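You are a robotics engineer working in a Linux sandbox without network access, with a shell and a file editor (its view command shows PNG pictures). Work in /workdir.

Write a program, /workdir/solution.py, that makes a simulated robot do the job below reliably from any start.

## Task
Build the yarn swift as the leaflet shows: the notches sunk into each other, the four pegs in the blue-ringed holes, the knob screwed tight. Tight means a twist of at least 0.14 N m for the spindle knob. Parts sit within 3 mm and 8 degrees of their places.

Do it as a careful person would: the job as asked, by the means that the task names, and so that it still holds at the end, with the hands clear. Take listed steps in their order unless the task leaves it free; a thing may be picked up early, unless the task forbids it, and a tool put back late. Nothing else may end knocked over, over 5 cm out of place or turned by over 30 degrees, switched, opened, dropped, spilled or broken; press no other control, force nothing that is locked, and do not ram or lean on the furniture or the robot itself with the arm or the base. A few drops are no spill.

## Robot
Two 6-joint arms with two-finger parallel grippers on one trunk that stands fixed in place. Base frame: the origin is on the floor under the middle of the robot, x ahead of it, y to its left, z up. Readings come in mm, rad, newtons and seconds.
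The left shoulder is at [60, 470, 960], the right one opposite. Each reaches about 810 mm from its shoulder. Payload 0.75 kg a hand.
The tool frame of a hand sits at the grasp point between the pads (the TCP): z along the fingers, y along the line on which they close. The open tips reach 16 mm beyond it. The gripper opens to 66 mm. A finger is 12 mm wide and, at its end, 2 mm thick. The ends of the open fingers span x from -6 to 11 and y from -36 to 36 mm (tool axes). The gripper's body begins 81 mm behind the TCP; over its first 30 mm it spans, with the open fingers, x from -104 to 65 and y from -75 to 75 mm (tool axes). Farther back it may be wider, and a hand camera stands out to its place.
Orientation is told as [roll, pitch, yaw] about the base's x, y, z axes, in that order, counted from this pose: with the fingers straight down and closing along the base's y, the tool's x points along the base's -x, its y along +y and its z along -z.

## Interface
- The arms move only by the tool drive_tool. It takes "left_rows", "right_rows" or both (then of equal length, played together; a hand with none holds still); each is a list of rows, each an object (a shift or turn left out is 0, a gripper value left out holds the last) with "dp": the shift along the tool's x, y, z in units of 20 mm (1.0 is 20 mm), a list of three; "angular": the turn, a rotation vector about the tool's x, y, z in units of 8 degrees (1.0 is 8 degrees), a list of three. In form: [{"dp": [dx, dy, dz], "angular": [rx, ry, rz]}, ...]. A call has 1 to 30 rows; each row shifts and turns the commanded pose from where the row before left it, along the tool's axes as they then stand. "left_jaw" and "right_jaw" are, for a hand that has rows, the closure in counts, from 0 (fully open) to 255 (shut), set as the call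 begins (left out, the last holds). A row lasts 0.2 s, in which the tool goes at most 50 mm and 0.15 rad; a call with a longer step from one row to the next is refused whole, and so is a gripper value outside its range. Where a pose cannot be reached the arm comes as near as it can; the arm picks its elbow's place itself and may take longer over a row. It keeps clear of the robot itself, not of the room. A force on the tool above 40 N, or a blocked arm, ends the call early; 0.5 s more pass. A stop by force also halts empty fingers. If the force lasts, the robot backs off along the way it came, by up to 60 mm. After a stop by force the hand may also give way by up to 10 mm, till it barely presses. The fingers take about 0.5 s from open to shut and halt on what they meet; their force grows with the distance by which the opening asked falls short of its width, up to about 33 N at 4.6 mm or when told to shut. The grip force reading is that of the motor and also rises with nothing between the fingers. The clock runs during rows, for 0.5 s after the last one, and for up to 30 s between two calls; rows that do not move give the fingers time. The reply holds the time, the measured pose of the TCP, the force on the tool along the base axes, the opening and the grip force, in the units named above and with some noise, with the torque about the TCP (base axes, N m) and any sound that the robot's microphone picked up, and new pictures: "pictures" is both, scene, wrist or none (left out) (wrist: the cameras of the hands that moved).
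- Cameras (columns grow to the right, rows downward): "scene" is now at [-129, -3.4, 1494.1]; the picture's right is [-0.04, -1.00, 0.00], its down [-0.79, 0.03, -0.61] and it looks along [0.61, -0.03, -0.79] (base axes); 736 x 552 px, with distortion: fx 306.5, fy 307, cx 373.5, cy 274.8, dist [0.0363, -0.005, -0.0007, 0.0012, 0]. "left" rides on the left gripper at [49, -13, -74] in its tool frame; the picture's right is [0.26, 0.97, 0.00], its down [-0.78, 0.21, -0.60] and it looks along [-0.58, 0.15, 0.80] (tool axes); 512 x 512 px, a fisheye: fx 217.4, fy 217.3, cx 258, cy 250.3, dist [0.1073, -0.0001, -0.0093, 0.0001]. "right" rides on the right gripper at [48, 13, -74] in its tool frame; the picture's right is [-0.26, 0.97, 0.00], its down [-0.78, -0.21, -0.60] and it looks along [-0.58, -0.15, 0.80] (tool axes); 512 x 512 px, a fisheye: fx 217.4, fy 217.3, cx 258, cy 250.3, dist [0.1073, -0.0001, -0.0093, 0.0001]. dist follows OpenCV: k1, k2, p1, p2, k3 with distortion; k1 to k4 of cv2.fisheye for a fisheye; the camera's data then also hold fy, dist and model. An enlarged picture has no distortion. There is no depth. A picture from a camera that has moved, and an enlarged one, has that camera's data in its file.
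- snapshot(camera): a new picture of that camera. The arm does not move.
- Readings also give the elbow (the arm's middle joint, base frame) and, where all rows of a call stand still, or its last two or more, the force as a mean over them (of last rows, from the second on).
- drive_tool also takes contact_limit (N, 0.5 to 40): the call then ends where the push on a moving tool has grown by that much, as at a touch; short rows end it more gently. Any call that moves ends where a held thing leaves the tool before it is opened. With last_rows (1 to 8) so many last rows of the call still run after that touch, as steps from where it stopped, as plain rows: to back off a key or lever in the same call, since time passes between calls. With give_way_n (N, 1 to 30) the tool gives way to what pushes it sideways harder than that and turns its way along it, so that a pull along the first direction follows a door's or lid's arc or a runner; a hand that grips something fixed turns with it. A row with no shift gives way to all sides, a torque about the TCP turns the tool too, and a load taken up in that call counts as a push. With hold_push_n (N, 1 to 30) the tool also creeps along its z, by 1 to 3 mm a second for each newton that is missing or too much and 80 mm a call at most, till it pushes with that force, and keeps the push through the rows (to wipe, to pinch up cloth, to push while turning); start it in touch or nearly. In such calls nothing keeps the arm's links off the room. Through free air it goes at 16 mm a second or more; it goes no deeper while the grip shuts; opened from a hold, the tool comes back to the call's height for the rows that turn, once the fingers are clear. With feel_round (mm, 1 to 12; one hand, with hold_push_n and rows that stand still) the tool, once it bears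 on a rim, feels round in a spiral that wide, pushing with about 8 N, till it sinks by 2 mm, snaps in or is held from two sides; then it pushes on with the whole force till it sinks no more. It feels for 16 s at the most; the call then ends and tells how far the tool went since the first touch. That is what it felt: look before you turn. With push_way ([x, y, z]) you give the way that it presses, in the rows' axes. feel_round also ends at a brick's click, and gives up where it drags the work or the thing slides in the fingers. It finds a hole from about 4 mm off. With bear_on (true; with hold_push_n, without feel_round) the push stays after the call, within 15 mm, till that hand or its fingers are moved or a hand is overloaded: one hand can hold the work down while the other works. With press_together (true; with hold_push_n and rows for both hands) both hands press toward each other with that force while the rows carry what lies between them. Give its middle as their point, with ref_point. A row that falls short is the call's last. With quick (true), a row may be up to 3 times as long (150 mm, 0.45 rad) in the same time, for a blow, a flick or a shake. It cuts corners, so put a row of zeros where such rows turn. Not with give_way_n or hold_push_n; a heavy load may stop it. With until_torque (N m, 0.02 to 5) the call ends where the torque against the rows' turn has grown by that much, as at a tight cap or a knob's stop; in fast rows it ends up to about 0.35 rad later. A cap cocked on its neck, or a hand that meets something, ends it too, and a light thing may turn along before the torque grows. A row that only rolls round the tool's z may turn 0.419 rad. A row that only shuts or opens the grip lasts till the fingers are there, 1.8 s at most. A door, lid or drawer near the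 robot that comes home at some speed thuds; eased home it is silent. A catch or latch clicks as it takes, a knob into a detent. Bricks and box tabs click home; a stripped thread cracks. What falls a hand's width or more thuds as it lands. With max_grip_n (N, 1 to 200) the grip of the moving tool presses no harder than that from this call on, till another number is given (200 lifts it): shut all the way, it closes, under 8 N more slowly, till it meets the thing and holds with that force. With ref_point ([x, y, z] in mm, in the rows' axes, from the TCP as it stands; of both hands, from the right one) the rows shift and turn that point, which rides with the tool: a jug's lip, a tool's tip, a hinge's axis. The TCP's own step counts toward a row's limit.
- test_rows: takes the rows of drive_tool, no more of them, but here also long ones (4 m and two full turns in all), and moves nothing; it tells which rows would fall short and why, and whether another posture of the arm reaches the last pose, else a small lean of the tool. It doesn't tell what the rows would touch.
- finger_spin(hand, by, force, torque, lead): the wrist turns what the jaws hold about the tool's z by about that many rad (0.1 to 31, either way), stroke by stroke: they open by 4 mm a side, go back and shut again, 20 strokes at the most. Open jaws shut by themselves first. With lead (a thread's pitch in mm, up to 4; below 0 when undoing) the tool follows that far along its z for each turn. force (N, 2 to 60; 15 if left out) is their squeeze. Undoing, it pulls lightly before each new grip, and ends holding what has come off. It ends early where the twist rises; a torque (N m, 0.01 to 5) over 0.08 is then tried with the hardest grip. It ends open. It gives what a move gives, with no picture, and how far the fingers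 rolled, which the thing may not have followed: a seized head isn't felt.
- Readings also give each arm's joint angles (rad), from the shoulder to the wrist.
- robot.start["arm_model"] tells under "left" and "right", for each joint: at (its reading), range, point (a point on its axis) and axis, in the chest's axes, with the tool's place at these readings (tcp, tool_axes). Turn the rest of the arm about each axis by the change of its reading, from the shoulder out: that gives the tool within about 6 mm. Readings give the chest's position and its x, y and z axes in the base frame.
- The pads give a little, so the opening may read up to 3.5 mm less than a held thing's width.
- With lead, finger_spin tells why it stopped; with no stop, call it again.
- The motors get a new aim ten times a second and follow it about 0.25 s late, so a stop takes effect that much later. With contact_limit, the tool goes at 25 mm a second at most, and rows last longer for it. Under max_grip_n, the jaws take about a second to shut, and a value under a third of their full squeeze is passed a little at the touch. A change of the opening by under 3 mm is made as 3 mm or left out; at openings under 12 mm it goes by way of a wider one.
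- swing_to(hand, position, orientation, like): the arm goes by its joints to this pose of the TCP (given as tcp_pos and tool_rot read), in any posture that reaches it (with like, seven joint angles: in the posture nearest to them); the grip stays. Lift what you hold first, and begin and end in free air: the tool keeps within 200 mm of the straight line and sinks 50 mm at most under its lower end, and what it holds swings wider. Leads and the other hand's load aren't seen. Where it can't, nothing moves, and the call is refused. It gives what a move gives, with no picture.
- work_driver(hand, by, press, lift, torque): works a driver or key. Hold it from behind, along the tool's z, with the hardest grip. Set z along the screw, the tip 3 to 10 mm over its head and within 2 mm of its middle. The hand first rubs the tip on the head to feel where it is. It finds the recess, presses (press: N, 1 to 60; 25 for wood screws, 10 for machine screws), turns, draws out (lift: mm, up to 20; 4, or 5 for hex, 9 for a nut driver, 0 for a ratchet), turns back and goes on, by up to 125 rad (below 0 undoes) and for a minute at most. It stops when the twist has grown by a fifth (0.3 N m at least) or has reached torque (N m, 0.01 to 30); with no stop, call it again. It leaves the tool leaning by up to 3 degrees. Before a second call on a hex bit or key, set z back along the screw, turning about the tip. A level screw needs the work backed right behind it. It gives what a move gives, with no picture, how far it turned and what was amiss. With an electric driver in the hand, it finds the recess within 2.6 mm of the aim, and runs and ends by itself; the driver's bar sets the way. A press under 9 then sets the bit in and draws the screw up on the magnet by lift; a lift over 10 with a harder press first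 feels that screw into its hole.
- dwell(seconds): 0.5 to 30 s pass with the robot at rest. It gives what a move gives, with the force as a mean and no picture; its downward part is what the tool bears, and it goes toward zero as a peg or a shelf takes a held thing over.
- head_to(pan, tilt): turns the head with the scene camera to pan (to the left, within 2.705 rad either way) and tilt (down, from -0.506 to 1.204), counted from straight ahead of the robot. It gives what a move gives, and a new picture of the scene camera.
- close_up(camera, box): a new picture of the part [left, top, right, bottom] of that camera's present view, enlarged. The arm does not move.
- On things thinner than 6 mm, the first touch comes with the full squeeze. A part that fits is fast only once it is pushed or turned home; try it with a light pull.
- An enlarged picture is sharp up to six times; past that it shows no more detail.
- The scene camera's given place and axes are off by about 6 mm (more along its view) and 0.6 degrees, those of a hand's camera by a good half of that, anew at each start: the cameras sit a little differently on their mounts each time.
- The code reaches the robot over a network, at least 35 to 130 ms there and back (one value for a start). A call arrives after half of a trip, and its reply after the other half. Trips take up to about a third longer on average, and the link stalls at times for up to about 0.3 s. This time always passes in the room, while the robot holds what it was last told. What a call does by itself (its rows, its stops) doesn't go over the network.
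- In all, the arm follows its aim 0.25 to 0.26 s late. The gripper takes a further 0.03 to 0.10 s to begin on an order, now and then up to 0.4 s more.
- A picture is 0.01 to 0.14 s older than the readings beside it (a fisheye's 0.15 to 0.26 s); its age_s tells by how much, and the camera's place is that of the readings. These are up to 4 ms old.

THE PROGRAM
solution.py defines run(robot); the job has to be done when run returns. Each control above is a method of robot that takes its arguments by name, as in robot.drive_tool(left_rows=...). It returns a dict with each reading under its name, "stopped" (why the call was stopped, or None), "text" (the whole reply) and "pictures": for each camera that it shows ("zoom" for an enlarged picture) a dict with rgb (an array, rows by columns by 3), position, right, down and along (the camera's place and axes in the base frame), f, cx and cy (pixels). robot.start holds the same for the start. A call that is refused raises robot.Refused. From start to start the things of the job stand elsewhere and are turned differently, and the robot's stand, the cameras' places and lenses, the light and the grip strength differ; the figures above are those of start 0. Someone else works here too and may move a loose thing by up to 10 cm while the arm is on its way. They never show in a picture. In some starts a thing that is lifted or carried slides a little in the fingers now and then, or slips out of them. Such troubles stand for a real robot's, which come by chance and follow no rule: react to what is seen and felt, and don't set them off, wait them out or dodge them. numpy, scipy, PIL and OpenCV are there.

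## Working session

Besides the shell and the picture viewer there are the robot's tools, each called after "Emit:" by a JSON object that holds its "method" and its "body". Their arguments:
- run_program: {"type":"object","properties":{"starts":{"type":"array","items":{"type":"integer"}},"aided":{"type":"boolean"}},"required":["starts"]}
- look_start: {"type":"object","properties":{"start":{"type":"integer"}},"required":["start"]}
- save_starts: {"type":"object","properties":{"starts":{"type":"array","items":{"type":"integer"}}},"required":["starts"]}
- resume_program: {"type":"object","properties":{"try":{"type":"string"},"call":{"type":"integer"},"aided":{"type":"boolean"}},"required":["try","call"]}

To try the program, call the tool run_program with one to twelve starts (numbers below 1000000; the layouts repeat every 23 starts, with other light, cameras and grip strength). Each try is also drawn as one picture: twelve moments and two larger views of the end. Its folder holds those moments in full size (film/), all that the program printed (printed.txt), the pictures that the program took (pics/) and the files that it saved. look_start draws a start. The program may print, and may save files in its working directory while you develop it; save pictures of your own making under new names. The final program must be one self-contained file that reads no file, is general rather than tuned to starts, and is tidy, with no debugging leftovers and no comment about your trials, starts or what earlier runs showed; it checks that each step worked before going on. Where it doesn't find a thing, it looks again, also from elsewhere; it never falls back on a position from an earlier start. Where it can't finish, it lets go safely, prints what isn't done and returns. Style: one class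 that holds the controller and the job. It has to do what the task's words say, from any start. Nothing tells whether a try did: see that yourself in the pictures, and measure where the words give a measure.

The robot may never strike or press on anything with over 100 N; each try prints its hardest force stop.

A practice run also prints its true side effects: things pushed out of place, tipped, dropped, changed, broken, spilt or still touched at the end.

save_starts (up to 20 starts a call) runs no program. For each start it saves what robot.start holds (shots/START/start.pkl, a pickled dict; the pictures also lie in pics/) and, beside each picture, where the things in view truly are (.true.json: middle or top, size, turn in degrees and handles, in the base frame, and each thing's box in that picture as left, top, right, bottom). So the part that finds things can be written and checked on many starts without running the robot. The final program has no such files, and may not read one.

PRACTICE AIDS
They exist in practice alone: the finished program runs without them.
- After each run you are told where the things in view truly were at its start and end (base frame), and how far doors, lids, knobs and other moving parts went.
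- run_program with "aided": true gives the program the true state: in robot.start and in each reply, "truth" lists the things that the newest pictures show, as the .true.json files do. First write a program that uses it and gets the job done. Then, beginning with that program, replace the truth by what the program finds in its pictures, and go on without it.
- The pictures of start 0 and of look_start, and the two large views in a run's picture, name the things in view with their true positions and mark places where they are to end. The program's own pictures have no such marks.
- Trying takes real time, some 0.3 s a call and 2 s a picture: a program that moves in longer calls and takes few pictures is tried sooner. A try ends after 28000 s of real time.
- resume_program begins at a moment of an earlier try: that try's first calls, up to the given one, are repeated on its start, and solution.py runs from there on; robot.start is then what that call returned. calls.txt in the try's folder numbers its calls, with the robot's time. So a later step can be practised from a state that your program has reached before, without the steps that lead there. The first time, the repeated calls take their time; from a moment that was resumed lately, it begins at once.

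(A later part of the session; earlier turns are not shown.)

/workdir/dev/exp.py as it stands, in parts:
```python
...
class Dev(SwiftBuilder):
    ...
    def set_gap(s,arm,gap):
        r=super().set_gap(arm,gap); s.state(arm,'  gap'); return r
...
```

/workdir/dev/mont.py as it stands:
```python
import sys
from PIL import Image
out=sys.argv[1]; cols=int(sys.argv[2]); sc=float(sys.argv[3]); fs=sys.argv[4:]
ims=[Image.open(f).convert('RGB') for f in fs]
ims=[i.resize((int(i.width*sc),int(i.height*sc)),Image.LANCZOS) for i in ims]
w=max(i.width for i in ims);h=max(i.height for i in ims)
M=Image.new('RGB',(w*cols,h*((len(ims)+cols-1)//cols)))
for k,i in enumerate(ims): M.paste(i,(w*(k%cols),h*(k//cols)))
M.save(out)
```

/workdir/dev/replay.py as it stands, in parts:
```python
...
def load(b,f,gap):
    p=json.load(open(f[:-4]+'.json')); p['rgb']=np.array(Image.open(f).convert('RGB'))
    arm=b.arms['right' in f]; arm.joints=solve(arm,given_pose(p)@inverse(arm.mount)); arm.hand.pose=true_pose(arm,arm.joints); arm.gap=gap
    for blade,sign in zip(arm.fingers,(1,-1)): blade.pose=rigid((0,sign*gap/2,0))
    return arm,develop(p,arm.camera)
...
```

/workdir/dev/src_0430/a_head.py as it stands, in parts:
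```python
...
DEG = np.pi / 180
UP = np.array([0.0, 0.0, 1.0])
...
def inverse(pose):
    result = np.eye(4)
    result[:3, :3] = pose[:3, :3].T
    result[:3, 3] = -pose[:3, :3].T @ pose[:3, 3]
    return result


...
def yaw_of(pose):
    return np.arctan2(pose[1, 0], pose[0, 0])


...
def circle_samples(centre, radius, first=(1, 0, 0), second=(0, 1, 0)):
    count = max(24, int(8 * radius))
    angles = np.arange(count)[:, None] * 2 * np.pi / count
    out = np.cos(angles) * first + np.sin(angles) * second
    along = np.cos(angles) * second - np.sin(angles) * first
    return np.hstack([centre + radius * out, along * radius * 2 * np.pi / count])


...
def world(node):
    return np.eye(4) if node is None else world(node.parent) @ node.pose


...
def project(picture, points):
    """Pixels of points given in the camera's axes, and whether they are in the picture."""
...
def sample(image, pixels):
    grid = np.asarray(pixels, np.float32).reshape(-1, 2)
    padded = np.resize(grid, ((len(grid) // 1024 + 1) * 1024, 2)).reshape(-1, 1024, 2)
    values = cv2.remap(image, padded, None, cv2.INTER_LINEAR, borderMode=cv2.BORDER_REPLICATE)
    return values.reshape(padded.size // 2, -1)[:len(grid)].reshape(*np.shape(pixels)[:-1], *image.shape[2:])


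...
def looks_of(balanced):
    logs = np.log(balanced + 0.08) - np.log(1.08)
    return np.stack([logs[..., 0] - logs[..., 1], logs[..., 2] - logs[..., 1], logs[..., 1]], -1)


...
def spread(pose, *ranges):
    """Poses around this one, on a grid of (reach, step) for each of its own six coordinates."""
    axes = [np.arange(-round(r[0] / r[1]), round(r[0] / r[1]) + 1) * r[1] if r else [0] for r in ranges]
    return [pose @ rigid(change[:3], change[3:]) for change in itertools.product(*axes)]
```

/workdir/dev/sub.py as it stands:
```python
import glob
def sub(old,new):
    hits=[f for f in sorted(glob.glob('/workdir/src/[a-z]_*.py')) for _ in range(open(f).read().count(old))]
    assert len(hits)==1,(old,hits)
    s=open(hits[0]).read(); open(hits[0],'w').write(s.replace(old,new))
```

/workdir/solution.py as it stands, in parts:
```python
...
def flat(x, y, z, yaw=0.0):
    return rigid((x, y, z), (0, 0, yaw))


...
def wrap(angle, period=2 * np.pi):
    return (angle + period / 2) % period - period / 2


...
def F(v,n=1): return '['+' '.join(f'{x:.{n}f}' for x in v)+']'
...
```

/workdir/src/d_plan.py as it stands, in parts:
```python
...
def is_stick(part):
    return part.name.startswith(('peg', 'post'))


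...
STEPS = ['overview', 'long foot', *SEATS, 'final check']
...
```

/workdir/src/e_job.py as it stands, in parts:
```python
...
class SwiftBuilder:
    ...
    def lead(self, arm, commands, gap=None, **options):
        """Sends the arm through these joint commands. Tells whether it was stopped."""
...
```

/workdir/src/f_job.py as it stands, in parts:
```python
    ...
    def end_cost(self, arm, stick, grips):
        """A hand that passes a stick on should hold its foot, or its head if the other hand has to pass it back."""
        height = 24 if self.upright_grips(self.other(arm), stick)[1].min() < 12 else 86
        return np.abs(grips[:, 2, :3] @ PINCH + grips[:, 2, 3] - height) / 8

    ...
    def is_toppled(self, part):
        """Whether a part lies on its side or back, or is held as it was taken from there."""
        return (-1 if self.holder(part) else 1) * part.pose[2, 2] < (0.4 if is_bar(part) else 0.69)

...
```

View /tmp/m.png

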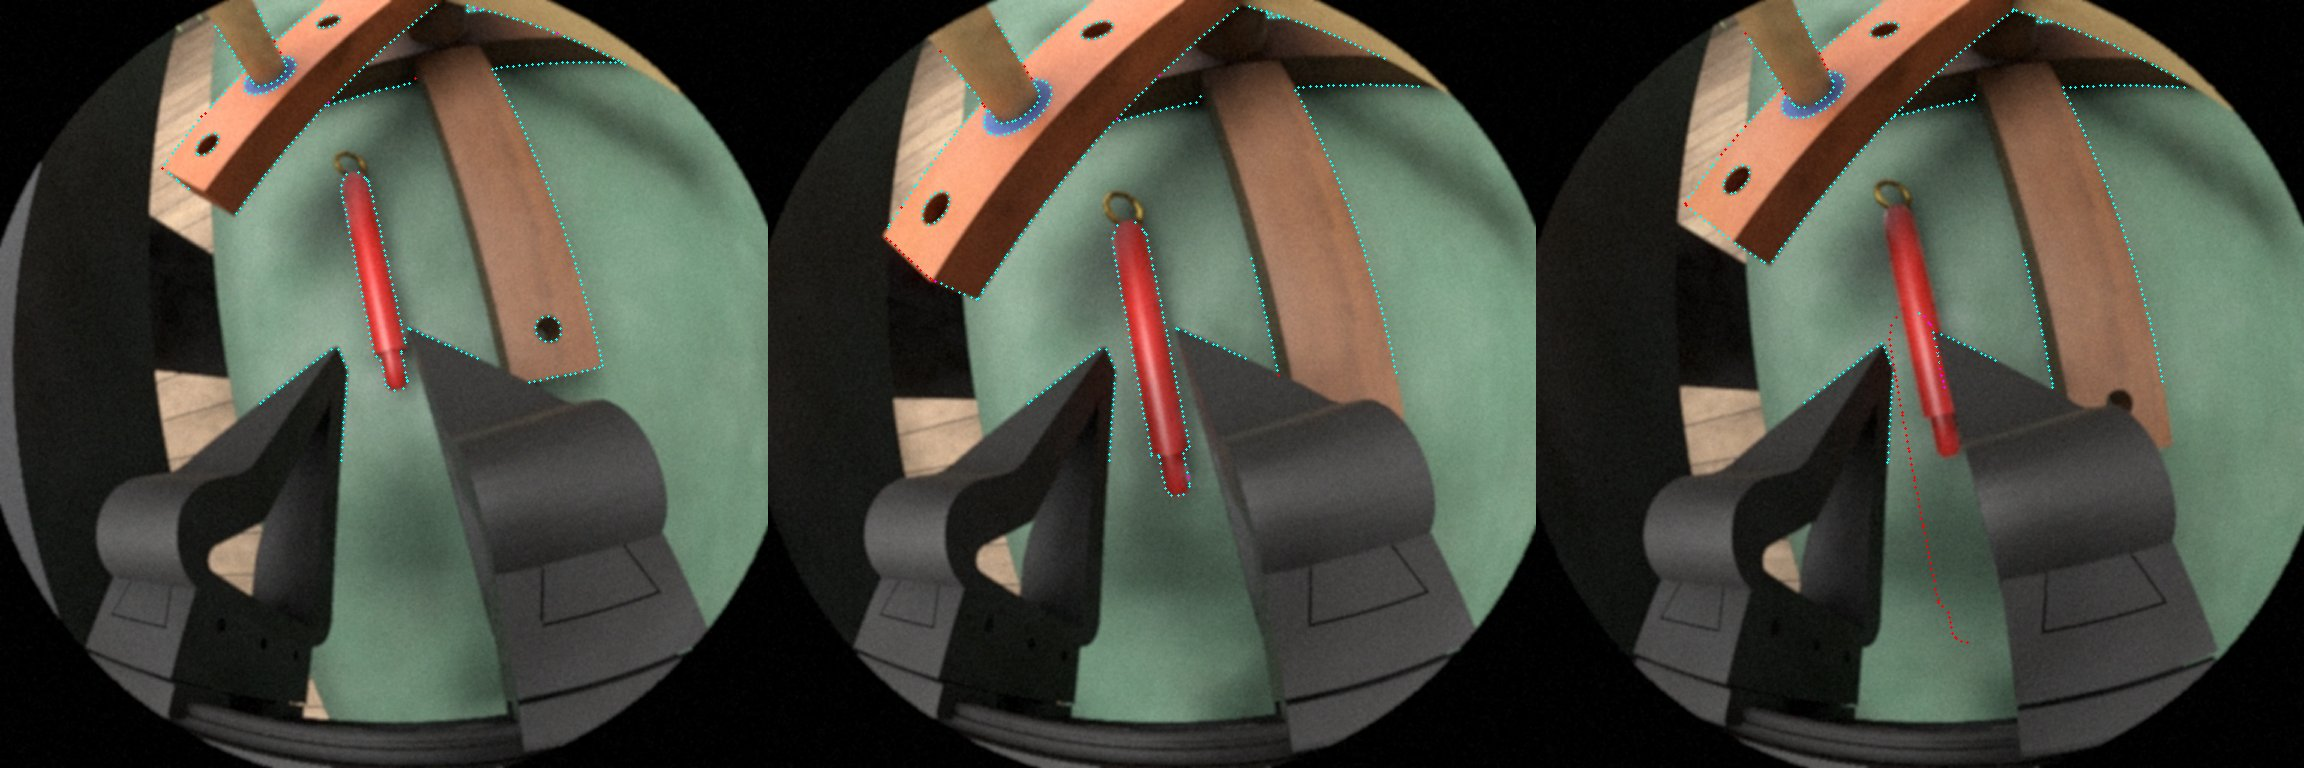

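```bash
cd /workdir/dev && cat > /tmp/e1.py <<'EOF'
from sub import sub
sub("""        self.set_gap(arm, 0)
        if not width - 5 < arm.gap < width + 2:
""", """        stopped = self.lead(arm, [], 0)
        if stopped or not width - 5 < arm.gap < width + 2:
            self.misses.append(arm.hand.pose)
""")
sub("""        if is_stick(part) and self.is_toppled(part) and not to_mount:
            cost += self.end_cost(arm, part, grips)
""", """        if is_stick(part) and self.is_toppled(part) and not to_mount:
            cost += self.end_cost(arm, part, grips)
        for miss in self.misses:
            cost += 5 * (np.abs((poses - miss)[:, :3] / (0.2, 0.2, 0.2, 12)).max((1, 2)) < 1)
""")
sub("""        self.setbacks = dict.fromkeys(STEPS, 0)
""", """        self.setbacks, self.misses = dict.fromkeys(STEPS, 0), []
""")
EOF
PYTHONPATH=$PYTHONPATH:. python /tmp/e1.py; cat x13.py; cat states.py; cat exp.py; cat mk.sh
```

```text
def run(robot):
    b=auto(robot,'07[67]*')
    b.leave() if SPY.n==465 else b.build()
import glob,re
def auto(robot,pattern):
    t=robot.start['t']; best=[]
    for f in glob.glob(f'/workdir/runs/{pattern}/calls.txt'):
        d=os.path.dirname(f)
        for l in open(f):
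            w=l.split()
            if w and w[0].isdigit() and os.path.exists(f'{d}/c{w[0]}.pkl') and abs(float(w[1])-t)<2.5:
                s=pickle.load(open(f'{d}/c{w[0]}.pkl','rb'))
                best.append((abs(float(w[1])-t)*0.01+sum(np.abs(a.joints-solve(a,read_pose(robot.start,a.side))).sum() for a in s['arms']),os.path.basename(d),int(w[0])))
    return resume(robot,*min(best)[1:])


import pickle, time, os, traceback
from PIL import Image
np.set_printoptions(precision=2, suppress=True, linewidth=220)
def overlay(pic,bodies,s=1.5,reach=2):
    e=expected_edges(pic,bodies,narrow=8); off,cl=measure_edges(pic,e,reach)
    im=cv2.resize(pic['rgb'],None,fx=s,fy=s,interpolation=cv2.INTER_CUBIC).copy()
    for p,o,c in zip(e.pixels,off,cl):
        col=(0,255,255) if c>0.2 and abs(o)<1.3 else ((255,0,255) if c>0.2 else (255,0,0))
        cv2.circle(im,tuple(int(round(v)) for v in (p+0.5)*s-0.5),1,col,-1)
    return im
def F(v,n=1): return '['+' '.join(f'{x:.{n}f}' for x in v)+']'
def six(T): return F(twist_of(T)*[1,1,1,57.3,57.3,57.3])
class Spy:
    def __init__(s,robot): s.r=robot; s.n=0; s.start=robot.start; s.Refused=robot.Refused; s.truth=None; s.last=robot.start
    def __getattr__(s,name):
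        def call(**k):
            s.n+=1; r=getattr(s.r,name)(**k)
            if r.get('truth'): s.truth=r['truth']
            if 'left_tcp_pos' in r: s.last=r
            odd=[l[:220] for l in r.get('text','').split('\n') if l.strip() and not l.startswith(('left_','right_','chest','head','t:','left j','right j','stops so far'))]
            if odd and name in ('drive_tool','swing_to','test_rows'): log('  !',name,odd)
            return r
        return call
OUT=None; SPY=None; PICS=True
def log(*a): print(f'[{SPY.n}]',*a,file=OUT,flush=True)
class Dev(SwiftBuilder):
    def look(s,arm,loose=None,picture=None):
        picture=picture or s.snapshot(arm); before=arm.hand.pose; P={p.name:p.pose for p in s.things()}
        r=super().look(arm,loose,picture)
        names=[p.name for p in (loose,arm.held) if p and p.name in P]
        if s.parts['lower arm'].parent is s.foot and 'lower arm' in P: names.append('lower arm')
        log('look',arm.side,'hand',six(inverse(before)@arm.hand.pose),*[f'| {n} {r[n]:.2f} {six(inverse(P[n])@s.parts[n].pose)}' for n in dict.fromkeys(names)],'' if names else {n:round(float(v),2) for n,v in r.items() if v>0})
        if PICS: Image.fromarray(overlay(picture,s.scenery())).save(f'o{SPY.n:03d}.jpg',quality=85)
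        return r
    def locate(s,picture,part):
        p=part.pose; r=super().locate(picture,part)
        if r[0]>0.45 or part.parent is not None: log('  locate',part.name,part.parent and part.parent.name,F(r,2),six(inverse(p)@part.pose),'at',F(world(part)[:3,3],0))
        return r
    def survey(s):
        pic=super().survey(); log('SURVEY missing',s.missing,'cpu',round(time.process_time()))
        if PICS: Image.fromarray(overlay(pic,s.scenery(),1)).save(f's{SPY.n:03d}.jpg',quality=85)
        return pic
    def state(s,arm,tag,goal=None):
        r=SPY.last; h=arm.side
        log(tag,'' if goal is None else F(np.r_[arm.hand.pose[:3,3]-goal[:3,3],turn_of(arm.hand.pose@inverse(goal))*57.3]),'F',F(r[h+'_wrist_force'],0),'gap',arm.gap,*(['h',F((inverse(s.goal())@world(arm.held))[:3,3])] if arm.held and getattr(s,'goal',None) else []))
    def move(s,arm,goal,**k):
        r=super().move(arm,goal,**k); s.state(arm,'  move',goal); return r
    def lower(s,arm,parent,seat,entry):
        s.goal=lambda:world(parent)@seat; n=SPY.n
        try: super().lower(arm,parent,seat,entry)
        finally: s.goal=None; log('LOWERED',SPY.n-n,'calls')
    def travel(s,arm,goal,gap=None):
        super().travel(arm,goal,gap); s.state(arm,'travel',goal)
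    def set_gap(s,arm,gap):
        r=super().set_gap(arm,gap); s.state(arm,'  gap'); return r
    def grasp(s,part,plan):
        if plan.cost<1e9: log('TAKE',part.name,plan.arm.side,'cost',round(plan.cost,1),'at',F(carry(plan.grip,PINCH),0),'z',F(plan.grip[:3,2],2),'cpu',round(time.process_time()))
        r=super().grasp(part,plan)
        if r[2]<np.linalg.norm(r): log('WAY',F(r))
        return r
    def stroke(s,arm,*a,**k):
        r=super().stroke(arm,*a,**k); log('  stroke',a[1:],'q6',round(arm.joints[5],2),'tcp',F((inverse(world(s.foot))@arm.hand.pose)[:3,3]),'M',SPY.last[arm.side+'_moment'][2],'F',SPY.last[arm.side+'_wrist_force'][2]); return r
    def press_home(s,*a):
        r=super().press_home(*a); log('PRESSED',round(r,1)); return r
    def follow_turns(s,pic):
        f=s.foot.pose; super().follow_turns(pic); log('TURNS',six(inverse(f)@s.foot.pose),round(yaw_of(s.parts['lower arm'].pose)/DEG,1))
    def inspect(s,bar):
        z=bar.pose[2,:3]; super().inspect(bar); log('INSPECT',bar.name,F(z),'->',F(bar.pose[2,:3]))
    def twist(s,arm,place): log('TWIST'); super().twist(arm,place)
    def follow_slide(s,arm,*a):
        h=arm.hold; super().follow_slide(arm,*a)
        if arm.hold is not h: log('SLIDE',arm.held.name,six(rigid(-PINCH)@arm.hold@inverse(h)@rigid(PINCH)))
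    def release(s,arm,parent):
        part=arm.held
        if parent: log('RELEASE',part.name,six(inverse(world(parent)@SEATS[part.name][1])@world(part)))
        super().release(arm,parent)
    def choose_site(s):
        t=time.process_time(); r=super().choose_site(); log('SITE',six(r),'from',six(s.foot.pose),round(time.process_time()-t,1)); return r
    def choose_spot(s,part,*a):
        t=time.process_time(); r=super().choose_spot(part,*a); log('SPOT',part.name,round(r.cost,1),six(r.spot) if r.cost<1e9 else '',round(time.process_time()-t,1)); return r
    def do(s,step):
        keep(s,f'c{SPY.n}'); log('STEP',step,'t',SPY.last['t'])
        try: super().do(step)
        except Exception as e: log('SETBACK',repr(e),'' if isinstance(e,Setback) else traceback.format_exc()[-600:]); raise
    def recover(s):
        keep(s,f'c{SPY.n}'); log('RECOVER')
        try: super().recover()
        except Exception as e: log('SETBACK',repr(e),'' if isinstance(e,Setback) else traceback.format_exc()[-600:]); raise
    def leave(s):
        super().leave(); log('END',[k for k in STEPS if k not in s.done],'t',SPY.last['t'],'cpu',round(time.process_time()),'arms',round(yaw_of(s.parts['lower arm'].pose)/DEG,1))
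    def zoom(s,point,size=60):
        w=s.robot.snapshot(camera='scene')['pictures']['scene']; u,v=project(w,carry(inverse(s.head.pose),[point]))[0][0]
        z=s.robot.close_up(camera='scene',box=[u-size,v-size*.75,u+size,v+size*.75])['pictures']['zoom']
        Image.fromarray(z['rgb']).save(f'z{SPY.n:03d}.jpg',quality=92)
def begin(robot):
    global OUT,SPY
    OUT=open('out.txt','w'); SPY=Spy(robot); return Dev(SPY)
def keep(b,name):
    if PICS: pickle.dump({k:v for k,v in b.__dict__.items() if k not in('robot','goal','troubles')},open(name+'.pkl','wb'))
def resume(robot,folder,n):
    global OUT,SPY
    OUT=open('out.txt','w'); SPY=Spy(robot); SPY.n=n; b=Dev.__new__(Dev); b.__dict__.update(pickle.load(open(f'/workdir/runs/{folder}/c{n}.pkl','rb'))); b.robot=SPY; b.troubles=(Setback,robot.Refused,ValueError)
    for name,new in kit().items():
        old=b.parts[name]; old.__dict__.update({k:v for k,v in new.__dict__.items() if k not in('pose','parent')})
    b.__dict__.setdefault('homes',{}); b.__dict__.setdefault('setbacks',dict.fromkeys(STEPS,0)); b.__dict__.setdefault('unsure',set())
    for a in b.arms: a.__dict__.setdefault('forearm',frame('forearm', [box('unknown', -50, a.lengths[2] + 40, -50, 50, -50, 50)]))
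    for a in b.arms: a.__dict__.setdefault('held_gap',a.gap)
    return b
def truth(b,arm,tag,*names):
    r=b.robot.snapshot(camera=arm.side if arm else 'scene')
    log('TRUTH',tag,*[f"| {t['name'][:10]} {F(t['centre'],0)} y{t['yaw']:.0f} t{t['tilt']}" for t in r.get('truth') or [] if any(n in t['name'] for n in names)])
def run(robot):
    begin(robot).build()
_eye_turn=eye_turn
def eye_turn(picture,post):
    r=_eye_turn(picture,post); log('EYE',round(r/DEG,1),'model yaw',round(yaw_of(world(post))/DEG,1))
    pickle.dump((dict(picture,camera=SimpleNamespace(pose=world(picture['camera']),parent=None)),world(post)),open(f'eye{SPY.n}.pkl','wb')); return r
_fs=SwiftBuilder.follow_shift
def _follow_shift(s,pic,part):
    if not (is_bar(part) or part is s.block): return False
    m=ends_match(pic,s.scenery(),part); p=part.pose; r=_fs(s,pic,part)
    if m<0.55 and SPY: log('  ENDS',part.name,round(m,2),'SHIFTED '+six(inverse(p)@part.pose) if r else '')
    return r
SwiftBuilder.follow_shift=_follow_shift
#!/bin/bash
cd /workdir; cat src/[a-z]_*.py "$@" > solution.py; python -c "import ast;ast.parse(open('solution.py').read())"
```

```bash
cd /workdir && sed -i "s/b.__dict__.setdefault('homes',{});/b.__dict__.setdefault('homes',{}); b.__dict__.setdefault('misses',[]);/" dev/exp.py && dev/mk.sh dev/exp.py dev/states.py dev/x13.py && grep -n "misses" solution.py
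```

```text
982:        self.setbacks, self.misses = dict.fromkeys(STEPS, 0), []
1502:        for miss in self.misses:
1652:            self.misses.append(arm.hand.pose)
2205:    b.__dict__.setdefault('homes',{}); b.__dict__.setdefault('misses',[]); b.__dict__.setdefault('setbacks',dict.fromkeys(STEPS,0)); b.__dict__.setdefault('unsure',set())
```

Emit:
{"method": "resume_program", "body": {"try": "076_start178", "call": 437}}

```text
start 178: the program ran to its end; ended at 1011 s after 87 calls; force stops 1, the hardest at 40 N; side effects: none; picture: runs/080_start178/film.png
truly, at the start (base frame, mm): long swift foot middle [383.0, -294.0, 785.0], turned -109.0 degrees; short swift foot middle [380.0, 34.0, 750.0], turned -90.0 degrees; tall spacer middle [301.0, -48.0, 755.0], turned -78.0 degrees; lower swift arm middle [473.0, 449.0, 749.0], turned -148.0 degrees; upper swift arm middle [504.0, 289.0, 749.0], turned -4.0 degrees; nylon washer middle [568.0, -153.0, 745.0], turned 179.0 degrees; skein peg middle [522.0, -240.0, 802.0], turned -84.0 degrees; skein peg middle [527.0, -283.0, 802.0], turned -84.0 degrees; skein peg middle [532.0, -326.0, 802.0], turned -84.0 degrees; skein peg middle [537.0, -368.0, 802.0], turned -84.0 degrees; yarn guide post middle [542.0, -411.0, 810.0], turned -84.0 degrees; spindle knob middle [411.0, -532.0, 751.0], turned -43.0 degrees; peg block middle [532.0, -326.0, 752.0], turned -84.0 degrees
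truly, at the end (base frame, mm): long swift foot middle [351.0, -36.0, 785.0], turned -93.0 degrees; short swift foot middle [353.0, 4.0, 750.0], turned -3.0 degrees; tall spacer middle [353.0, 4.0, 775.0], turned -172.0 degrees; lower swift arm middle [353.0, 5.0, 799.0], turned -48.0 degrees; upper swift arm middle [353.0, 5.0, 799.0], turned 41.0 degrees; nylon washer middle [353.0, 4.0, 813.0], turned 170.0 degrees; skein peg middle [280.0, 85.0, 847.0], turned 40.0 degrees; skein peg middle [426.0, -78.0, 847.0], turned -49.0 degrees; skein peg middle [270.0, -66.0, 847.0], turned 128.0 degrees; skein peg middle [436.0, 78.0, 847.0], turned 43.0 degrees; yarn guide post middle [343.0, -177.0, 806.0], turned 37.0 degrees; spindle knob middle [353.0, 4.0, 830.0], turned 33.0 degrees
post: the fingers missed the post
The swift is built.
```

```bash
cd /workdir && grep -v "  move\|travel" runs/080_start178/out.txt | cut -c1-190
```

```text
[437] STEP post t 827.4
[437] TAKE post right cost 4.3 at [-2 0 86] z [0.74 -0.00 0.67] cpu 0
[440] look right hand [0.5 0.2 -0.1 -0.0 0.0 -0.0] | post 1.00 [0.0 0.5 0.5 0.0 0.0 0.0] | lower arm 1.00 [-0.0 0.0 -0.0 0.1 0.0 -0.1] 
[442] look right hand [0.1 -0.1 -0.2 0.0 -0.1 0.0] | post 1.00 [0.0 -0.0 -1.0 0.1 0.0 0.0] | lower arm 1.00 [-0.0 0.1 0.0 0.0 0.1 0.1] 
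[447]   ! drive_tool ['stopped in row 1 (right hand): the force on the tool passed its limit at 40 N (the readings are from after the stop); the commanded pose is now the measured one']
[448] SETBACK Setback('the fingers missed the post') 
[448] RECOVER
[450]   gap  F [0 -1 1] gap 27.6
[459]   locate long foot None [0.99 235.00] [0.0 0.0 -0.0 -0.0 0.0 -0.0] at [355 -1 740]
[459]   locate lower arm long foot [0.97 572.00] [0.4 -0.2 0.1 -0.2 -0.3 0.0] at [355 -0 790]
[459] TURNS [0.0 0.0 -0.0 -0.0 0.0 -0.0] -134.5
[459]   locate post None [0.98 45.00] [0.0 0.1 1.5 -0.5 0.0 -0.0] at [280 -187 747]
[459]   locate post long foot [0.16 19.00] [0.1 0.1 3.8 5.0 5.2 0.0] at [343 -182 748]
[459]   locate post None [0.53 59.00] [0.0 4.1 6.3 4.9 -0.0 -0.0] at [281 -215 747]
[459]   locate post None [0.68 44.00] [-0.0 6.6 -8.7 4.7 0.0 0.0] at [283 -88 747]
[459]   locate post None [1.00 46.00] [0.0 -3.6 -2.0 -5.0 0.0 -0.0] at [280 -187 747]
[459]   locate post None [0.82 33.00] [0.0 -6.8 8.0 -5.0 -0.0 0.0] at [285 -68 747]
[459] SURVEY missing set() cpu 4
[459] STEP post t 862.5
[459] TAKE post right cost 5.7 at [-5 0 86] z [0.74 0.00 0.67] cpu 4
[462] look right hand [-0.1 0.1 -0.6 0.1 0.1 -0.0] | post 0.88 [0.0 0.6 1.2 0.3 -0.0 0.0] | lower arm 0.20 [0.0 0.0 0.0 0.1 -0.0 -0.9] 
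[464] look right hand [-0.0 0.0 0.3 -0.0 -0.1 0.0] | post 0.87 [0.0 -0.3 -0.8 0.1 -0.0 0.0] | lower arm 0.00 [0.0 0.0 -0.0 -0.0 -0.0 -0.1] 
[469] WAY [-0.1 -2.0 1.0]
[471] look right hand [-0.0 -0.0 -0.1 0.0 0.0 -0.0] | post 0.63 [-1.0 0.3 -0.1 0.3 0.5 -0.0] | lower arm 0.00 [0.0 0.0 -0.0 -0.0 -0.0 -0.3] 
[481]   gap  F [-2 -2 -1] gap 36.6
[491]   gap  F [1 -1 2] gap 36.6
[497] SLIDE post [-1.3 -0.1 -2.7 -0.2 -0.2 0.1]
[497] look right hand [-0.1 -0.0 -0.1 -0.1 -0.1 0.0] | long foot 1.00 [0.6 0.2 0.0 0.0 0.0 -0.5] | post 1.00 [0.1 -0.3 3.0 -0.3 -0.2 -0.0] | lower arm 0.98 [0.1 0.1 0.1 -0.0 0.2 1.3] 
[505] look right hand [-0.0 0.0 -0.1 -0.0 -0.0 0.0] | long foot 0.99 [-0.7 -0.1 -0.0 0.0 0.0 0.6] | post 0.95 [0.3 -0.1 -1.3 -0.1 -0.5 0.0] | lower arm 0.98 [0.0 0.1 -0.0 0.0 0.1 -0.4] 
[512] LOWERED 18 calls
[512] RELEASE post [0.2 -0.4 2.3 -0.1 0.0 -0.1]
[514]   gap  F [1 1 -1] gap 25.7
[516] look right hand [-0.1 -0.0 -0.1 -0.0 -0.0 -0.0] | long foot 0.99 [0.1 0.3 -0.0 0.0 0.0 -0.4] | lower arm 0.92 [-0.0 0.0 -0.0 0.0 0.1 0.2] 
[516]   locate post long foot [0.98 64.00] [-0.2 -0.6 -0.9 1.3 -1.0 -0.0] at [343 -181 743]
[518] look right hand [-0.1 -0.0 -0.1 0.0 -0.0 -0.0] | long foot 0.94 [0.7 1.3 -0.0 -0.0 -0.0 -0.2] | lower arm 0.92 [0.0 -0.1 0.1 0.1 0.1 -0.0] 
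[518] EYE 0.0 model yaw -94.2
[518] STEP final check t 1001.2
[524]   locate long foot None [0.98 251.00] [-0.7 -1.9 -0.0 0.0 -0.0 0.7] at [356 -0 740]
[524]   locate lower arm long foot [0.97 571.00] [0.3 -0.2 -0.0 -0.2 -0.0 0.6] at [355 0 790]
[524] TURNS [-0.7 -1.9 -0.0 0.0 -0.0 0.7] -134.8
[524] SURVEY missing set() cpu 13
[524] END [] t 1010.8 cpu 13 arms -134.7
```

```bash
cd /workdir && cat src/c_find.py
```

```text
# ---------------------------------------------------------------- finding things

CELL = 2.0
GRID = np.stack(np.meshgrid(np.arange(120, 820, CELL), np.arange(-820, 820, CELL), [0.0], indexing='ij'), -1)[:, :, 0]


def stitch(tiles, focal=1000.0):
    """One pinhole picture out of enlargements that share a camera."""
    corners = np.array([(np.array([[0, 0], tile['rgb'].shape[1::-1]]) - (tile['cx'], tile['cy'])) / tile['f']
                        for tile in tiles]) * focal
    low, high = corners[:, 0].min(0), corners[:, 1].max(0)
    size = tuple(int(v) for v in high - low)
    rgb = np.zeros((*size[::-1], 3), np.uint8)
    for tile, (corner, _) in zip(tiles, corners):
        warp = np.column_stack([np.eye(2) * focal / tile['f'], corner - low])
        cv2.warpAffine(tile['rgb'], warp, size, rgb, cv2.INTER_CUBIC, cv2.BORDER_TRANSPARENT)
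    return dict(tiles[0], rgb=rgb, f=focal, fy=focal, cx=-low[0], cy=-low[1])


def plan_view(picture, height):
    """The picture laid on a level plane: the look of each cell, and which cells show the table."""
    pixels, seen = project(picture, carry(inverse(world(picture['camera'])), GRID + height * UP))
    colour = sample(picture['balanced'], pixels)
    look = looks_of(colour)
    green = seen & (np.hypot(look[..., 0], look[..., 1]) < 0.14) & (look[..., 2] > -1.0)
    weights = cv2.resize(np.dstack([colour, seen]).astype(np.float32) * green[..., None], None, fx=0.125, fy=0.125,
                         interpolation=cv2.INTER_AREA)
    weights = cv2.resize(cv2.GaussianBlur(weights, (0, 0), 4), seen.shape[::-1]) + 1e-3
    return looks_of(colour * weights[..., 3:] / weights[..., :3]), seen, green


def perch(place, length, eye, bodies):
    """Where a thing of this length rests on the bodies, if from the eye it seems to lie at this place on the table."""
    along, raised = np.linspace(-length / 2, length / 2, 40), place
    for _ in range(2):
        above = raised[:3, 3] + 1e4 * UP
        depth, _, owner = trace(bodies, above, unit(carry(raised, np.outer(along, (1, 0, 0))) - above))
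        heights = np.where((owner < 0) | (depth < 1e4 - 75), 0, 1e4 - depth)
        slopes = (heights[20:] - heights[:20, None]) / (along[20:] - along[:20, None])
        middles = heights[20:] - slopes * along[20:]
        raised = moved(place, (eye - place[:3, 3]) * (1, 1, 0) * middles.max() / (eye[2] - TABLE))
    return raised @ rigid(middles.max() * UP, (0, -np.arctan(slopes.flat[middles.argmax()]), 0))


def eye_turn(picture, post):
    """How far the post is turned from where the model has it, by the brass of its eye."""
    poses = np.array(spread(np.eye(4), (2, 1), (2, 1), (2, 1), 0, 0, (1.56, 0.04)))
    ring = circle_samples((0, 0, 115), 8, (1, 0, 0), UP)[::2, :3]
    views = inverse(world(picture['camera'])) @ world(post) @ poses
    pixels = project(picture, np.einsum('kij,nj->kni', views[:, :3, :3], ring) + views[:, None, :3, 3])[0]
    brass = np.clip(-looks_of(sample(picture['balanced'], pixels))[..., 1] - 0.25, 0, 0.5).mean(1)
    return yaw_of(poses[brass.argmax()]) if brass.max() > 0.15 else 0.0


def top_contrast(picture, post):
    """How clearly the post's dark red ends where the model has its top, up to 1."""
    pose = inverse(world(picture['camera'])) @ world(post)
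    eye = inverse(pose)[:3, 3]
    top = 106 + 4 * abs(eye[2] - 106) / np.hypot(*eye[:2])
    points = np.outer((top - 1.5, top + 1.5), UP)[:, None] + np.outer(np.linspace(-4, 4, 17), unit(np.cross(UP, eye)))
    below, above = looks_of(sample(picture['balanced'], project(picture, carry(pose, points))[0])) @ (1, 0, -1)
    return np.clip(below - above, -1, 1).mean()


def ends_match(picture, bodies, part):
    """The share of a long part's ends and holes that are seen where the model has them."""
    edges = expected_edges(picture, bodies, narrow=8)
    ahead = project(picture, carry(inverse(world(picture['camera'])), placed(edges, bodies) + world(part)[:3, 0]))[0]
    weights = (unit(ahead - edges.pixels) * edges.normal).sum(1) ** 2
    weights *= np.array([carries(part, body) for body in bodies])[edges.owner]
    offset, clarity = measure_edges(picture, edges, 3)
    return (weights @ ((clarity > 0.2) & (np.abs(offset) < 1.3)) + 1) / (weights.sum() + 2)


def likeness(look, material):
    """How far each look may be that material rather than the table, from 0 to 1."""
    def distance(name):
        return (((look - LOOKS[name]) / (0.17, 0.15, 0.5)) ** 2).sum(-1)

    return np.exp(-distance(material) / 6) * (distance(material) < distance('table') + 1)


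def largest(mask):
    count, labels, stats, _ = cv2.connectedComponentsWithStats(mask.astype(np.uint8), connectivity=4)
    return labels == 1 + stats[1:, cv2.CC_STAT_AREA].argmax() if count > 1 else mask


def patches(chance, length, width, count):
    """The places and yaws at which a rectangle best covers a patch of the map."""
    chance = cv2.resize(chance.astype(np.float32), None, fx=0.5, fy=0.5, interpolation=cv2.INTER_AREA)
    reach = int(length / 4 / CELL) + 4
    x, y = np.mgrid[-reach:reach + 1, -reach:reach + 1] * 2 * CELL
    yaws = np.linspace(0, np.pi, 1 if length < 1.3 * width else 48, endpoint=False)
    scores = []
    for yaw in yaws:
        outside = np.maximum(np.abs(x * np.cos(yaw) + y * np.sin(yaw)) - length / 2,
                             np.abs(y * np.cos(yaw) - x * np.sin(yaw)) - width / 2)
        inner, ring = outside < -2, (outside > 4) & (outside < 12)
        scores.append(cv2.filter2D(chance, -1, inner / inner.sum() - ring / ring.sum(), borderType=cv2.BORDER_CONSTANT))
    best, yaws = np.max(scores, 0), yaws[np.argmax(scores, 0)]
    found = []
    for _ in range(count):
        row, column = np.unravel_index(best.argmax(), best.shape)
        if best[row, column] > 0.12:
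            found.append((best[row, column], flat(*GRID[2 * row, 2 * column, :2] + CELL / 2, 0, yaws[row, column])))
        cv2.circle(best, (int(column), int(row)), max(reach // 2, 6), 0, -1)
    return found
```

```bash
cd /workdir && python dev/mont.py /tmp/m.png 3 0.9 runs/080_start178/o505.jpg runs/080_start178/o516.jpg runs/080_start178/o518.jpg; grep -h "EYE" runs/06[34]*/out.txt runs/076*/out.txt | awk '{print $3}' | tr '\n' ' '
```

```text
0.0 0.0 0.0 0.0 0.0 -2.3 0.0 2.3 16.0 2.3 0.0 0.0 2.3 0.0 0.0 -2.3 0.0 0.0 2.3 2.3 0.0 0.0 
```

View /tmp/m.png

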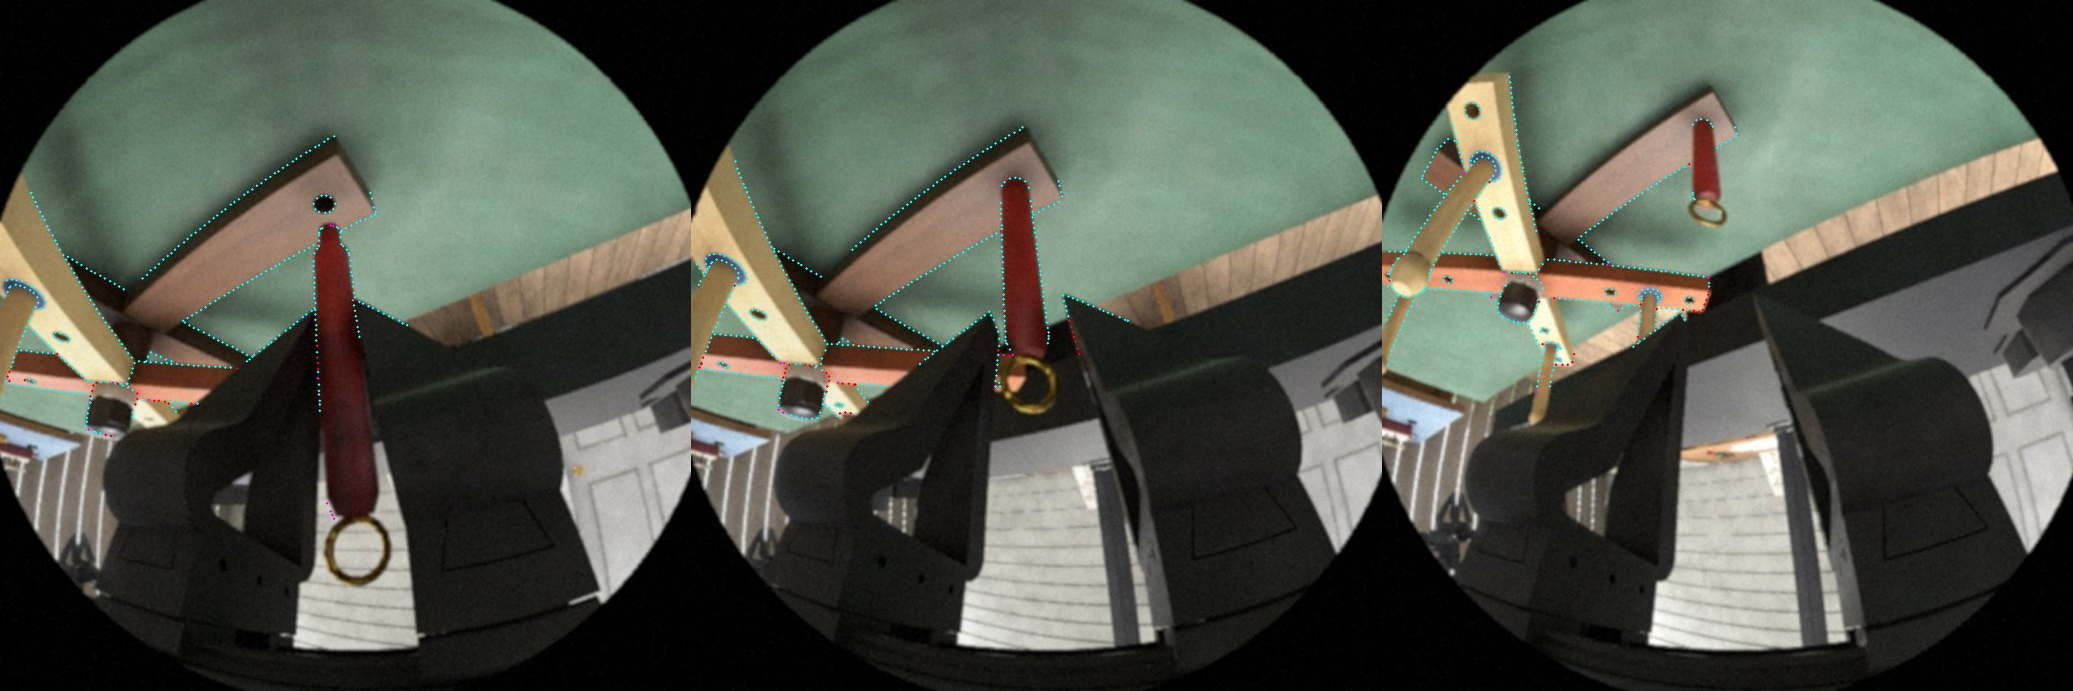

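```bash
cd /workdir && ls runs/*/eye*.pkl | wc -l; grep -n "def develop" -A28 src/a_head.py; grep -n "def looks_of" -A12 src/a_head.py; grep -n "^LOOKS" -A14 src/a_head.py; cat > dev/t37.py <<'EOF'
import sys,glob,pickle,re
sys.path.insert(0,'/workdir')
from solution import *
import solution as S
for f in sorted(glob.glob('/workdir/runs/*/eye*.pkl')):
    pic,pose=pickle.load(open(f,'rb'))
    poses = np.array(spread(np.eye(4), (2, 1), (2, 1), (2, 1), 0, 0, (1.56, 0.04)))
    ring = circle_samples((0, 0, 115), 8, (1, 0, 0), UP)[::2, :3]
    views = inverse(world(pic['camera'])) @ pose @ poses
    pixels = project(pic, np.einsum('kij,nj->kni', views[:, :3, :3], ring) + views[:, None, :3, 3])[0]
    brass = np.clip(-looks_of(sample(pic['balanced'], pixels))[..., 1] - 0.25, 0, 0.5).mean(1)
    eye=(inverse(pose)@world(pic['camera']))[:3,3]
    print(f[14:],round(brass.max(),2),F(poses[brass.argmax()][:3,3],0),round(yaw_of(poses[brass.argmax()])/DEG),F(eye,0))
EOF
python dev/t37.py
```

```text
32
319:def develop(picture, camera):
320-    """Ties a picture to its camera's node and balances its colours on the table."""
321-    balanced = (picture['rgb'] / table_colour(picture['rgb'])).astype(np.float32)
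322-    return dict(picture, camera=camera, balanced=balanced)
323-
324-
325-def expected_edges(picture, bodies, spacing=4.0, narrow=0.0):
326-    """The borders between materials that the model expects in a picture.
327-
328-    A border's probe picks out its change of look; a head's border has none, as any change will do.
329-    Left out are the lower borders of side faces under narrow pixels wide: their upper borders outshine them."""
330-    eye_pose = world(picture['camera'])
331-    eye, back = eye_pose[:3, 3], inverse(eye_pose)
332-    found = []
333-    for number, body in enumerate(bodies):
334-        pose = world(body)
335-        local = outline_samples(body, carry(inverse(pose), eye))
336-        points, steps = carry(pose, local[:, :3]), local[:, 3:] @ pose[:3, :3].T
337-        pixels, seen = project(picture, carry(back, points))
338-        length = np.linalg.norm(project(picture, carry(back, points + steps))[0] - pixels, axis=1)
339-        keep = seen & (np.diff(np.cumsum(length * seen) // spacing, prepend=0) > 0)
340-        found.append(np.column_stack([local[keep, :3], points[keep], steps[keep], np.full(keep.sum(), number)]))
341-    found = np.vstack(found)
342-    points, owner = found[:, 3:6], found[:, 9].astype(int)
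343-    distance = np.linalg.norm(points - eye, axis=1)
344-    across = unit(np.cross(found[:, 6:9], points - eye)) * 0.05
345-    rays = unit(np.vstack([points - across, points + across]) - eye)
346-    depth, material, hit = (v.reshape(2, -1) for v in trace(bodies, eye, rays))
347-    blind = (material == MATERIAL['head']).any(0)
314:def looks_of(balanced):
315-    logs = np.log(balanced + 0.08) - np.log(1.08)
316-    return np.stack([logs[..., 0] - logs[..., 1], logs[..., 2] - logs[..., 1], logs[..., 1]], -1)
317-
318-
319-def develop(picture, camera):
320-    """Ties a picture to its camera's node and balances its colours on the table."""
321-    balanced = (picture['rgb'] / table_colour(picture['rgb'])).astype(np.float32)
322-    return dict(picture, camera=camera, balanced=balanced)
323-
324-
325-def expected_edges(picture, bodies, spacing=4.0, narrow=0.0):
326-    """The borders between materials that the model expects in a picture.
21:LOOKS = {
22-    'table': (0.0, 0.0, 0.0), 'walnut': (0.54, -0.07, -0.35), 'beech': (0.35, -0.12, 0.48),
23-    'cherry': (0.77, -0.24, -0.05), 'blue': (0.1, 0.55, -0.1), 'nylon': (0.24, 0.16, 0.65),
24-    'black': (0.24, 0.12, -0.88), 'red': (1.52, -0.03, -1.03), 'peg': (0.42, -0.25, 0.13),
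25-    'block': (0.59, -0.31, -0.14), 'hole': (0.55, -0.2, -1.25), 'head': (0.0, 0.0, 0.0),
26-    'finger': (0.26, 0.16, -1.1), 'unknown': (0.0, 0.0, 0.0),
27-}
28-MATERIAL = {name: number for number, name in enumerate(LOOKS)}
29-LOOK = np.array(list(LOOKS.values()))
30-
31-
32-# ---------------------------------------------------------------- rigid motions
33-
34-def rigid(shift=(0, 0, 0), turn=(0, 0, 0)):
35-    pose = np.eye(4)
060_start147/eye467.pkl 0.36 [-1 0 -2] 0 [81 7 232]
060_start151/eye413.pkl 0.2 [-1 -1 -2] 0 [46 63 232]
060_start153/eye444.pkl 0.22 [-2 0 -2] 23 [76 28 230]
060_start153/eye455.pkl 0.4 [0 0 -1] 0 [42 67 234]
060_start155/eye465.pkl 0.36 [0 0 -1] -46 [-75 -59 197]
060_start155/eye478.pkl 0.28 [-1 0 -2] -2 [59 -45 231]
060_start158/eye402.pkl 0.34 [0 0 0] 0 [32 78 241]
063_start161/eye474.pkl 0.3 [-1 0 -2] 0 [81 6 232]
063_start166/eye431.pkl 0.3 [-1 -1 -2] 0 [52 57 228]
064_start162/eye406.pkl 0.36 [-1 0 0] 0 [69 47 235]
064_start163/eye452.pkl 0.28 [0 0 -1] 0 [-63 -39 226]
064_start164/eye411.pkl 0.38 [0 0 -1] 0 [67 51 240]
064_start165/eye426.pkl 0.45 [0 -1 -2] -2 [-24 69 229]
064_start167/eye406.pkl 0.33 [1 0 -2] 0 [-74 -5 230]
064_start168/eye484.pkl 0.37 [-1 -1 -2] 2 [77 23 236]
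064_start169/eye464.pkl 0.42 [1 1 -2] 16 [-75 -22 230]
064_start169/eye475.pkl 0.41 [1 0 -2] 2 [-51 -56 232]
064_start170/eye413.pkl 0.33 [0 0 -1] 0 [62 46 231]
064_start171/eye503.pkl 0.25 [0 0 0] 0 [63 39 235]
064_start172/eye413.pkl 0.43 [0 1 1] 2 [50 64 231]
064_start173/eye431.pkl 0.27 [-1 0 2] 0 [-78 11 237]
064_start174/eye449.pkl 0.4 [0 0 1] 0 [-79 13 232]
065_start162/eye439.pkl 0.37 [1 1 2] 0 [68 45 232]
076_start175/eye455.pkl 0.35 [-2 0 -2] -2 [80 1 233]
076_start176/eye399.pkl 0.33 [1 1 2] 0 [62 42 232]
076_start177/eye404.pkl 0.33 [-1 -1 -2] 0 [43 59 233]
076_start179/eye424.pkl 0.39 [0 0 1] 2 [-29 77 232]
076_start180/eye445.pkl 0.41 [-1 0 -2] 2 [79 7 234]
076_start182/eye467.pkl 0.38 [-1 0 1] 0 [-80 -11 222]
076_start183/eye435.pkl 0.42 [0 0 -1] 0 [64 42 230]
078_start181/eye352.pkl 0.38 [-1 -1 -2] 0 [52 65 229]
080_start178/eye518.pkl 0.11 [-1 -1 -1] -50 [37 72 228]
```

```bash
cd /workdir && cat > dev/t37.py <<'EOF'
import sys,glob,pickle,re
sys.path.insert(0,'/workdir')
from solution import *
import solution as S
for f in sorted(glob.glob('/workdir/runs/*/eye*.pkl')):
    pic,pose=pickle.load(open(f,'rb'))
    poses = np.array(spread(np.eye(4), (2, 1), (2, 1), (3, 1), 0, 0, (1.56, 0.04)))
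    yaws=np.array([yaw_of(p) for p in poses])
    ring = circle_samples((0, 0, 115), 8, (1, 0, 0), UP)[::2, :3]
    out=[]
    for shift in (0,25):
      views = inverse(world(pic['camera'])) @ pose @ flat(0,0,shift) @ poses
      pixels = project(pic, np.einsum('kij,nj->kni', views[:, :3, :3], ring) + views[:, None, :3, 3])[0]
      L=looks_of(sample(pic['balanced'], pixels))
      for name,brass in (('a',np.clip(-L[..., 1] - 0.25, 0, 0.5).mean(1)),('b',np.clip(-L[..., 1] - 0.1, 0, 0.5).mean(1))):
        k=brass.argmax(); other=brass[np.abs(wrap(yaws-yaws[k],np.pi))>0.45].max()
        out.append(f'{name} {brass[k]:.2f}/{other:.2f}/{np.median(brass):.2f} {yaws[k]/DEG:3.0f}')
    print(f[14:26],*out,sep=' | ')
EOF
python dev/t37.py
```

```text
060_start147 | a 0.36/0.13/0.05   0 | b 0.47/0.20/0.07   0 | a 0.13/0.05/0.00   2 | b 0.18/0.09/0.01   2
060_start151 | a 0.20/0.08/0.03   0 | b 0.35/0.16/0.07   0 | a 0.05/0.05/0.00  41 | b 0.09/0.08/0.00  41
060_start153 | a 0.22/0.09/0.03  23 | b 0.36/0.15/0.05  23 | a 0.08/0.03/0.00  21 | b 0.11/0.06/0.00  21
060_start153 | a 0.45/0.17/0.05   0 | b 0.50/0.21/0.09   0 | a 0.08/0.06/0.00  60 | b 0.12/0.08/0.00  60
060_start155 | a 0.36/0.19/0.07 -46 | b 0.46/0.28/0.12 -46 | a 0.02/0.02/0.01 -28 | b 0.12/0.10/0.07  32
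060_start155 | a 0.28/0.16/0.04  -2 | b 0.41/0.23/0.09  -2 | a 0.06/0.05/0.00 -25 | b 0.11/0.09/0.00 -30
060_start158 | a 0.34/0.16/0.07   0 | b 0.46/0.22/0.12   2 | a 0.07/0.06/0.00  73 | b 0.10/0.09/0.00  57
063_start161 | a 0.30/0.14/0.05   0 | b 0.44/0.20/0.08   0 | a 0.12/0.04/0.00   7 | b 0.17/0.07/0.00   7
063_start166 | a 0.30/0.13/0.04   0 | b 0.42/0.18/0.08   0 | a 0.05/0.03/0.00  48 | b 0.08/0.06/0.00  48
064_start162 | a 0.36/0.17/0.06   0 | b 0.45/0.23/0.09  -2 | a 0.10/0.06/0.00  48 | b 0.13/0.09/0.00  48
064_start163 | a 0.28/0.15/0.04   0 | b 0.41/0.23/0.08   0 | a 0.08/0.05/0.00  32 | b 0.12/0.07/0.00  39
064_start164 | a 0.38/0.17/0.06   0 | b 0.46/0.23/0.10  -2 | a 0.09/0.06/0.00  46 | b 0.12/0.10/0.00  50
064_start165 | a 0.45/0.22/0.12  -2 | b 0.50/0.30/0.18  -2 | a 0.12/0.11/0.00 -48 | b 0.14/0.14/0.00 -48
064_start167 | a 0.33/0.09/0.04   0 | b 0.44/0.16/0.07   0 | a 0.13/0.04/0.00   7 | b 0.17/0.10/0.00   0
064_start168 | a 0.38/0.22/0.10   2 | b 0.46/0.27/0.13   2 | a 0.17/0.11/0.00  14 | b 0.18/0.12/0.00  14
064_start169 | a 0.42/0.15/0.05  16 | b 0.48/0.20/0.07  18 | a 0.14/0.04/0.00  14 | b 0.17/0.07/0.00  14
064_start169 | a 0.41/0.19/0.08   2 | b 0.48/0.24/0.13   0 | a 0.09/0.07/0.00  39 | b 0.11/0.10/0.00  39
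064_start170 | a 0.33/0.15/0.04   0 | b 0.43/0.19/0.07   0 | a 0.08/0.07/0.00  50 | b 0.11/0.10/0.00  50
064_start171 | a 0.26/0.15/0.04   0 | b 0.39/0.22/0.08   0 | a 0.08/0.06/0.00  32 | b 0.12/0.08/0.00  34
064_start172 | a 0.43/0.21/0.10   2 | b 0.49/0.26/0.15   0 | a 0.08/0.06/0.00  73 | b 0.11/0.09/0.00  48
064_start173 | a 0.28/0.09/0.03   0 | b 0.39/0.14/0.06   0 | a 0.08/0.03/0.00  -9 | b 0.14/0.05/0.00  -9
064_start174 | a 0.40/0.16/0.06   0 | b 0.47/0.21/0.08   0 | a 0.16/0.07/0.00  -7 | b 0.18/0.08/0.00 -14
065_start162 | a 0.38/0.17/0.06  -2 | b 0.46/0.24/0.09  -2 | a 0.09/0.09/0.00  28 | b 0.12/0.10/0.00  46
076_start175 | a 0.35/0.10/0.04  -2 | b 0.44/0.16/0.05  -2 | a 0.10/0.04/0.00   5 | b 0.14/0.07/0.00   5
076_start176 | a 0.33/0.14/0.05   0 | b 0.43/0.22/0.10   0 | a 0.10/0.09/0.00  57 | b 0.13/0.10/0.00  48
076_start177 | a 0.36/0.14/0.05   0 | b 0.46/0.20/0.08   0 | a 0.07/0.07/0.00  53 | b 0.09/0.09/0.00  53
076_start179 | a 0.39/0.21/0.08  -2 | b 0.46/0.26/0.13  -2 | a 0.08/0.08/0.00 -55 | b 0.10/0.10/0.00 -73
076_start180 | a 0.42/0.10/0.04   2 | b 0.47/0.15/0.07   2 | a 0.14/0.04/0.00   9 | b 0.19/0.08/0.01  11
076_start182 | a 0.39/0.17/0.07   0 | b 0.47/0.22/0.09   0 | a 0.14/0.07/0.00   5 | b 0.16/0.10/0.00   5
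076_start183 | a 0.42/0.19/0.07   0 | b 0.48/0.25/0.11   0 | a 0.11/0.07/0.00  44 | b 0.13/0.13/0.00  23
078_start181 | a 0.38/0.18/0.08   0 | b 0.46/0.24/0.13   0 | a 0.09/0.08/0.00  44 | b 0.12/0.10/0.00  44
080_start178 | a 0.11/0.05/0.02 -50 | b 0.26/0.13/0.06 -48 | a 0.03/0.02/0.00  62 | b 0.06/0.05/0.00  64
```

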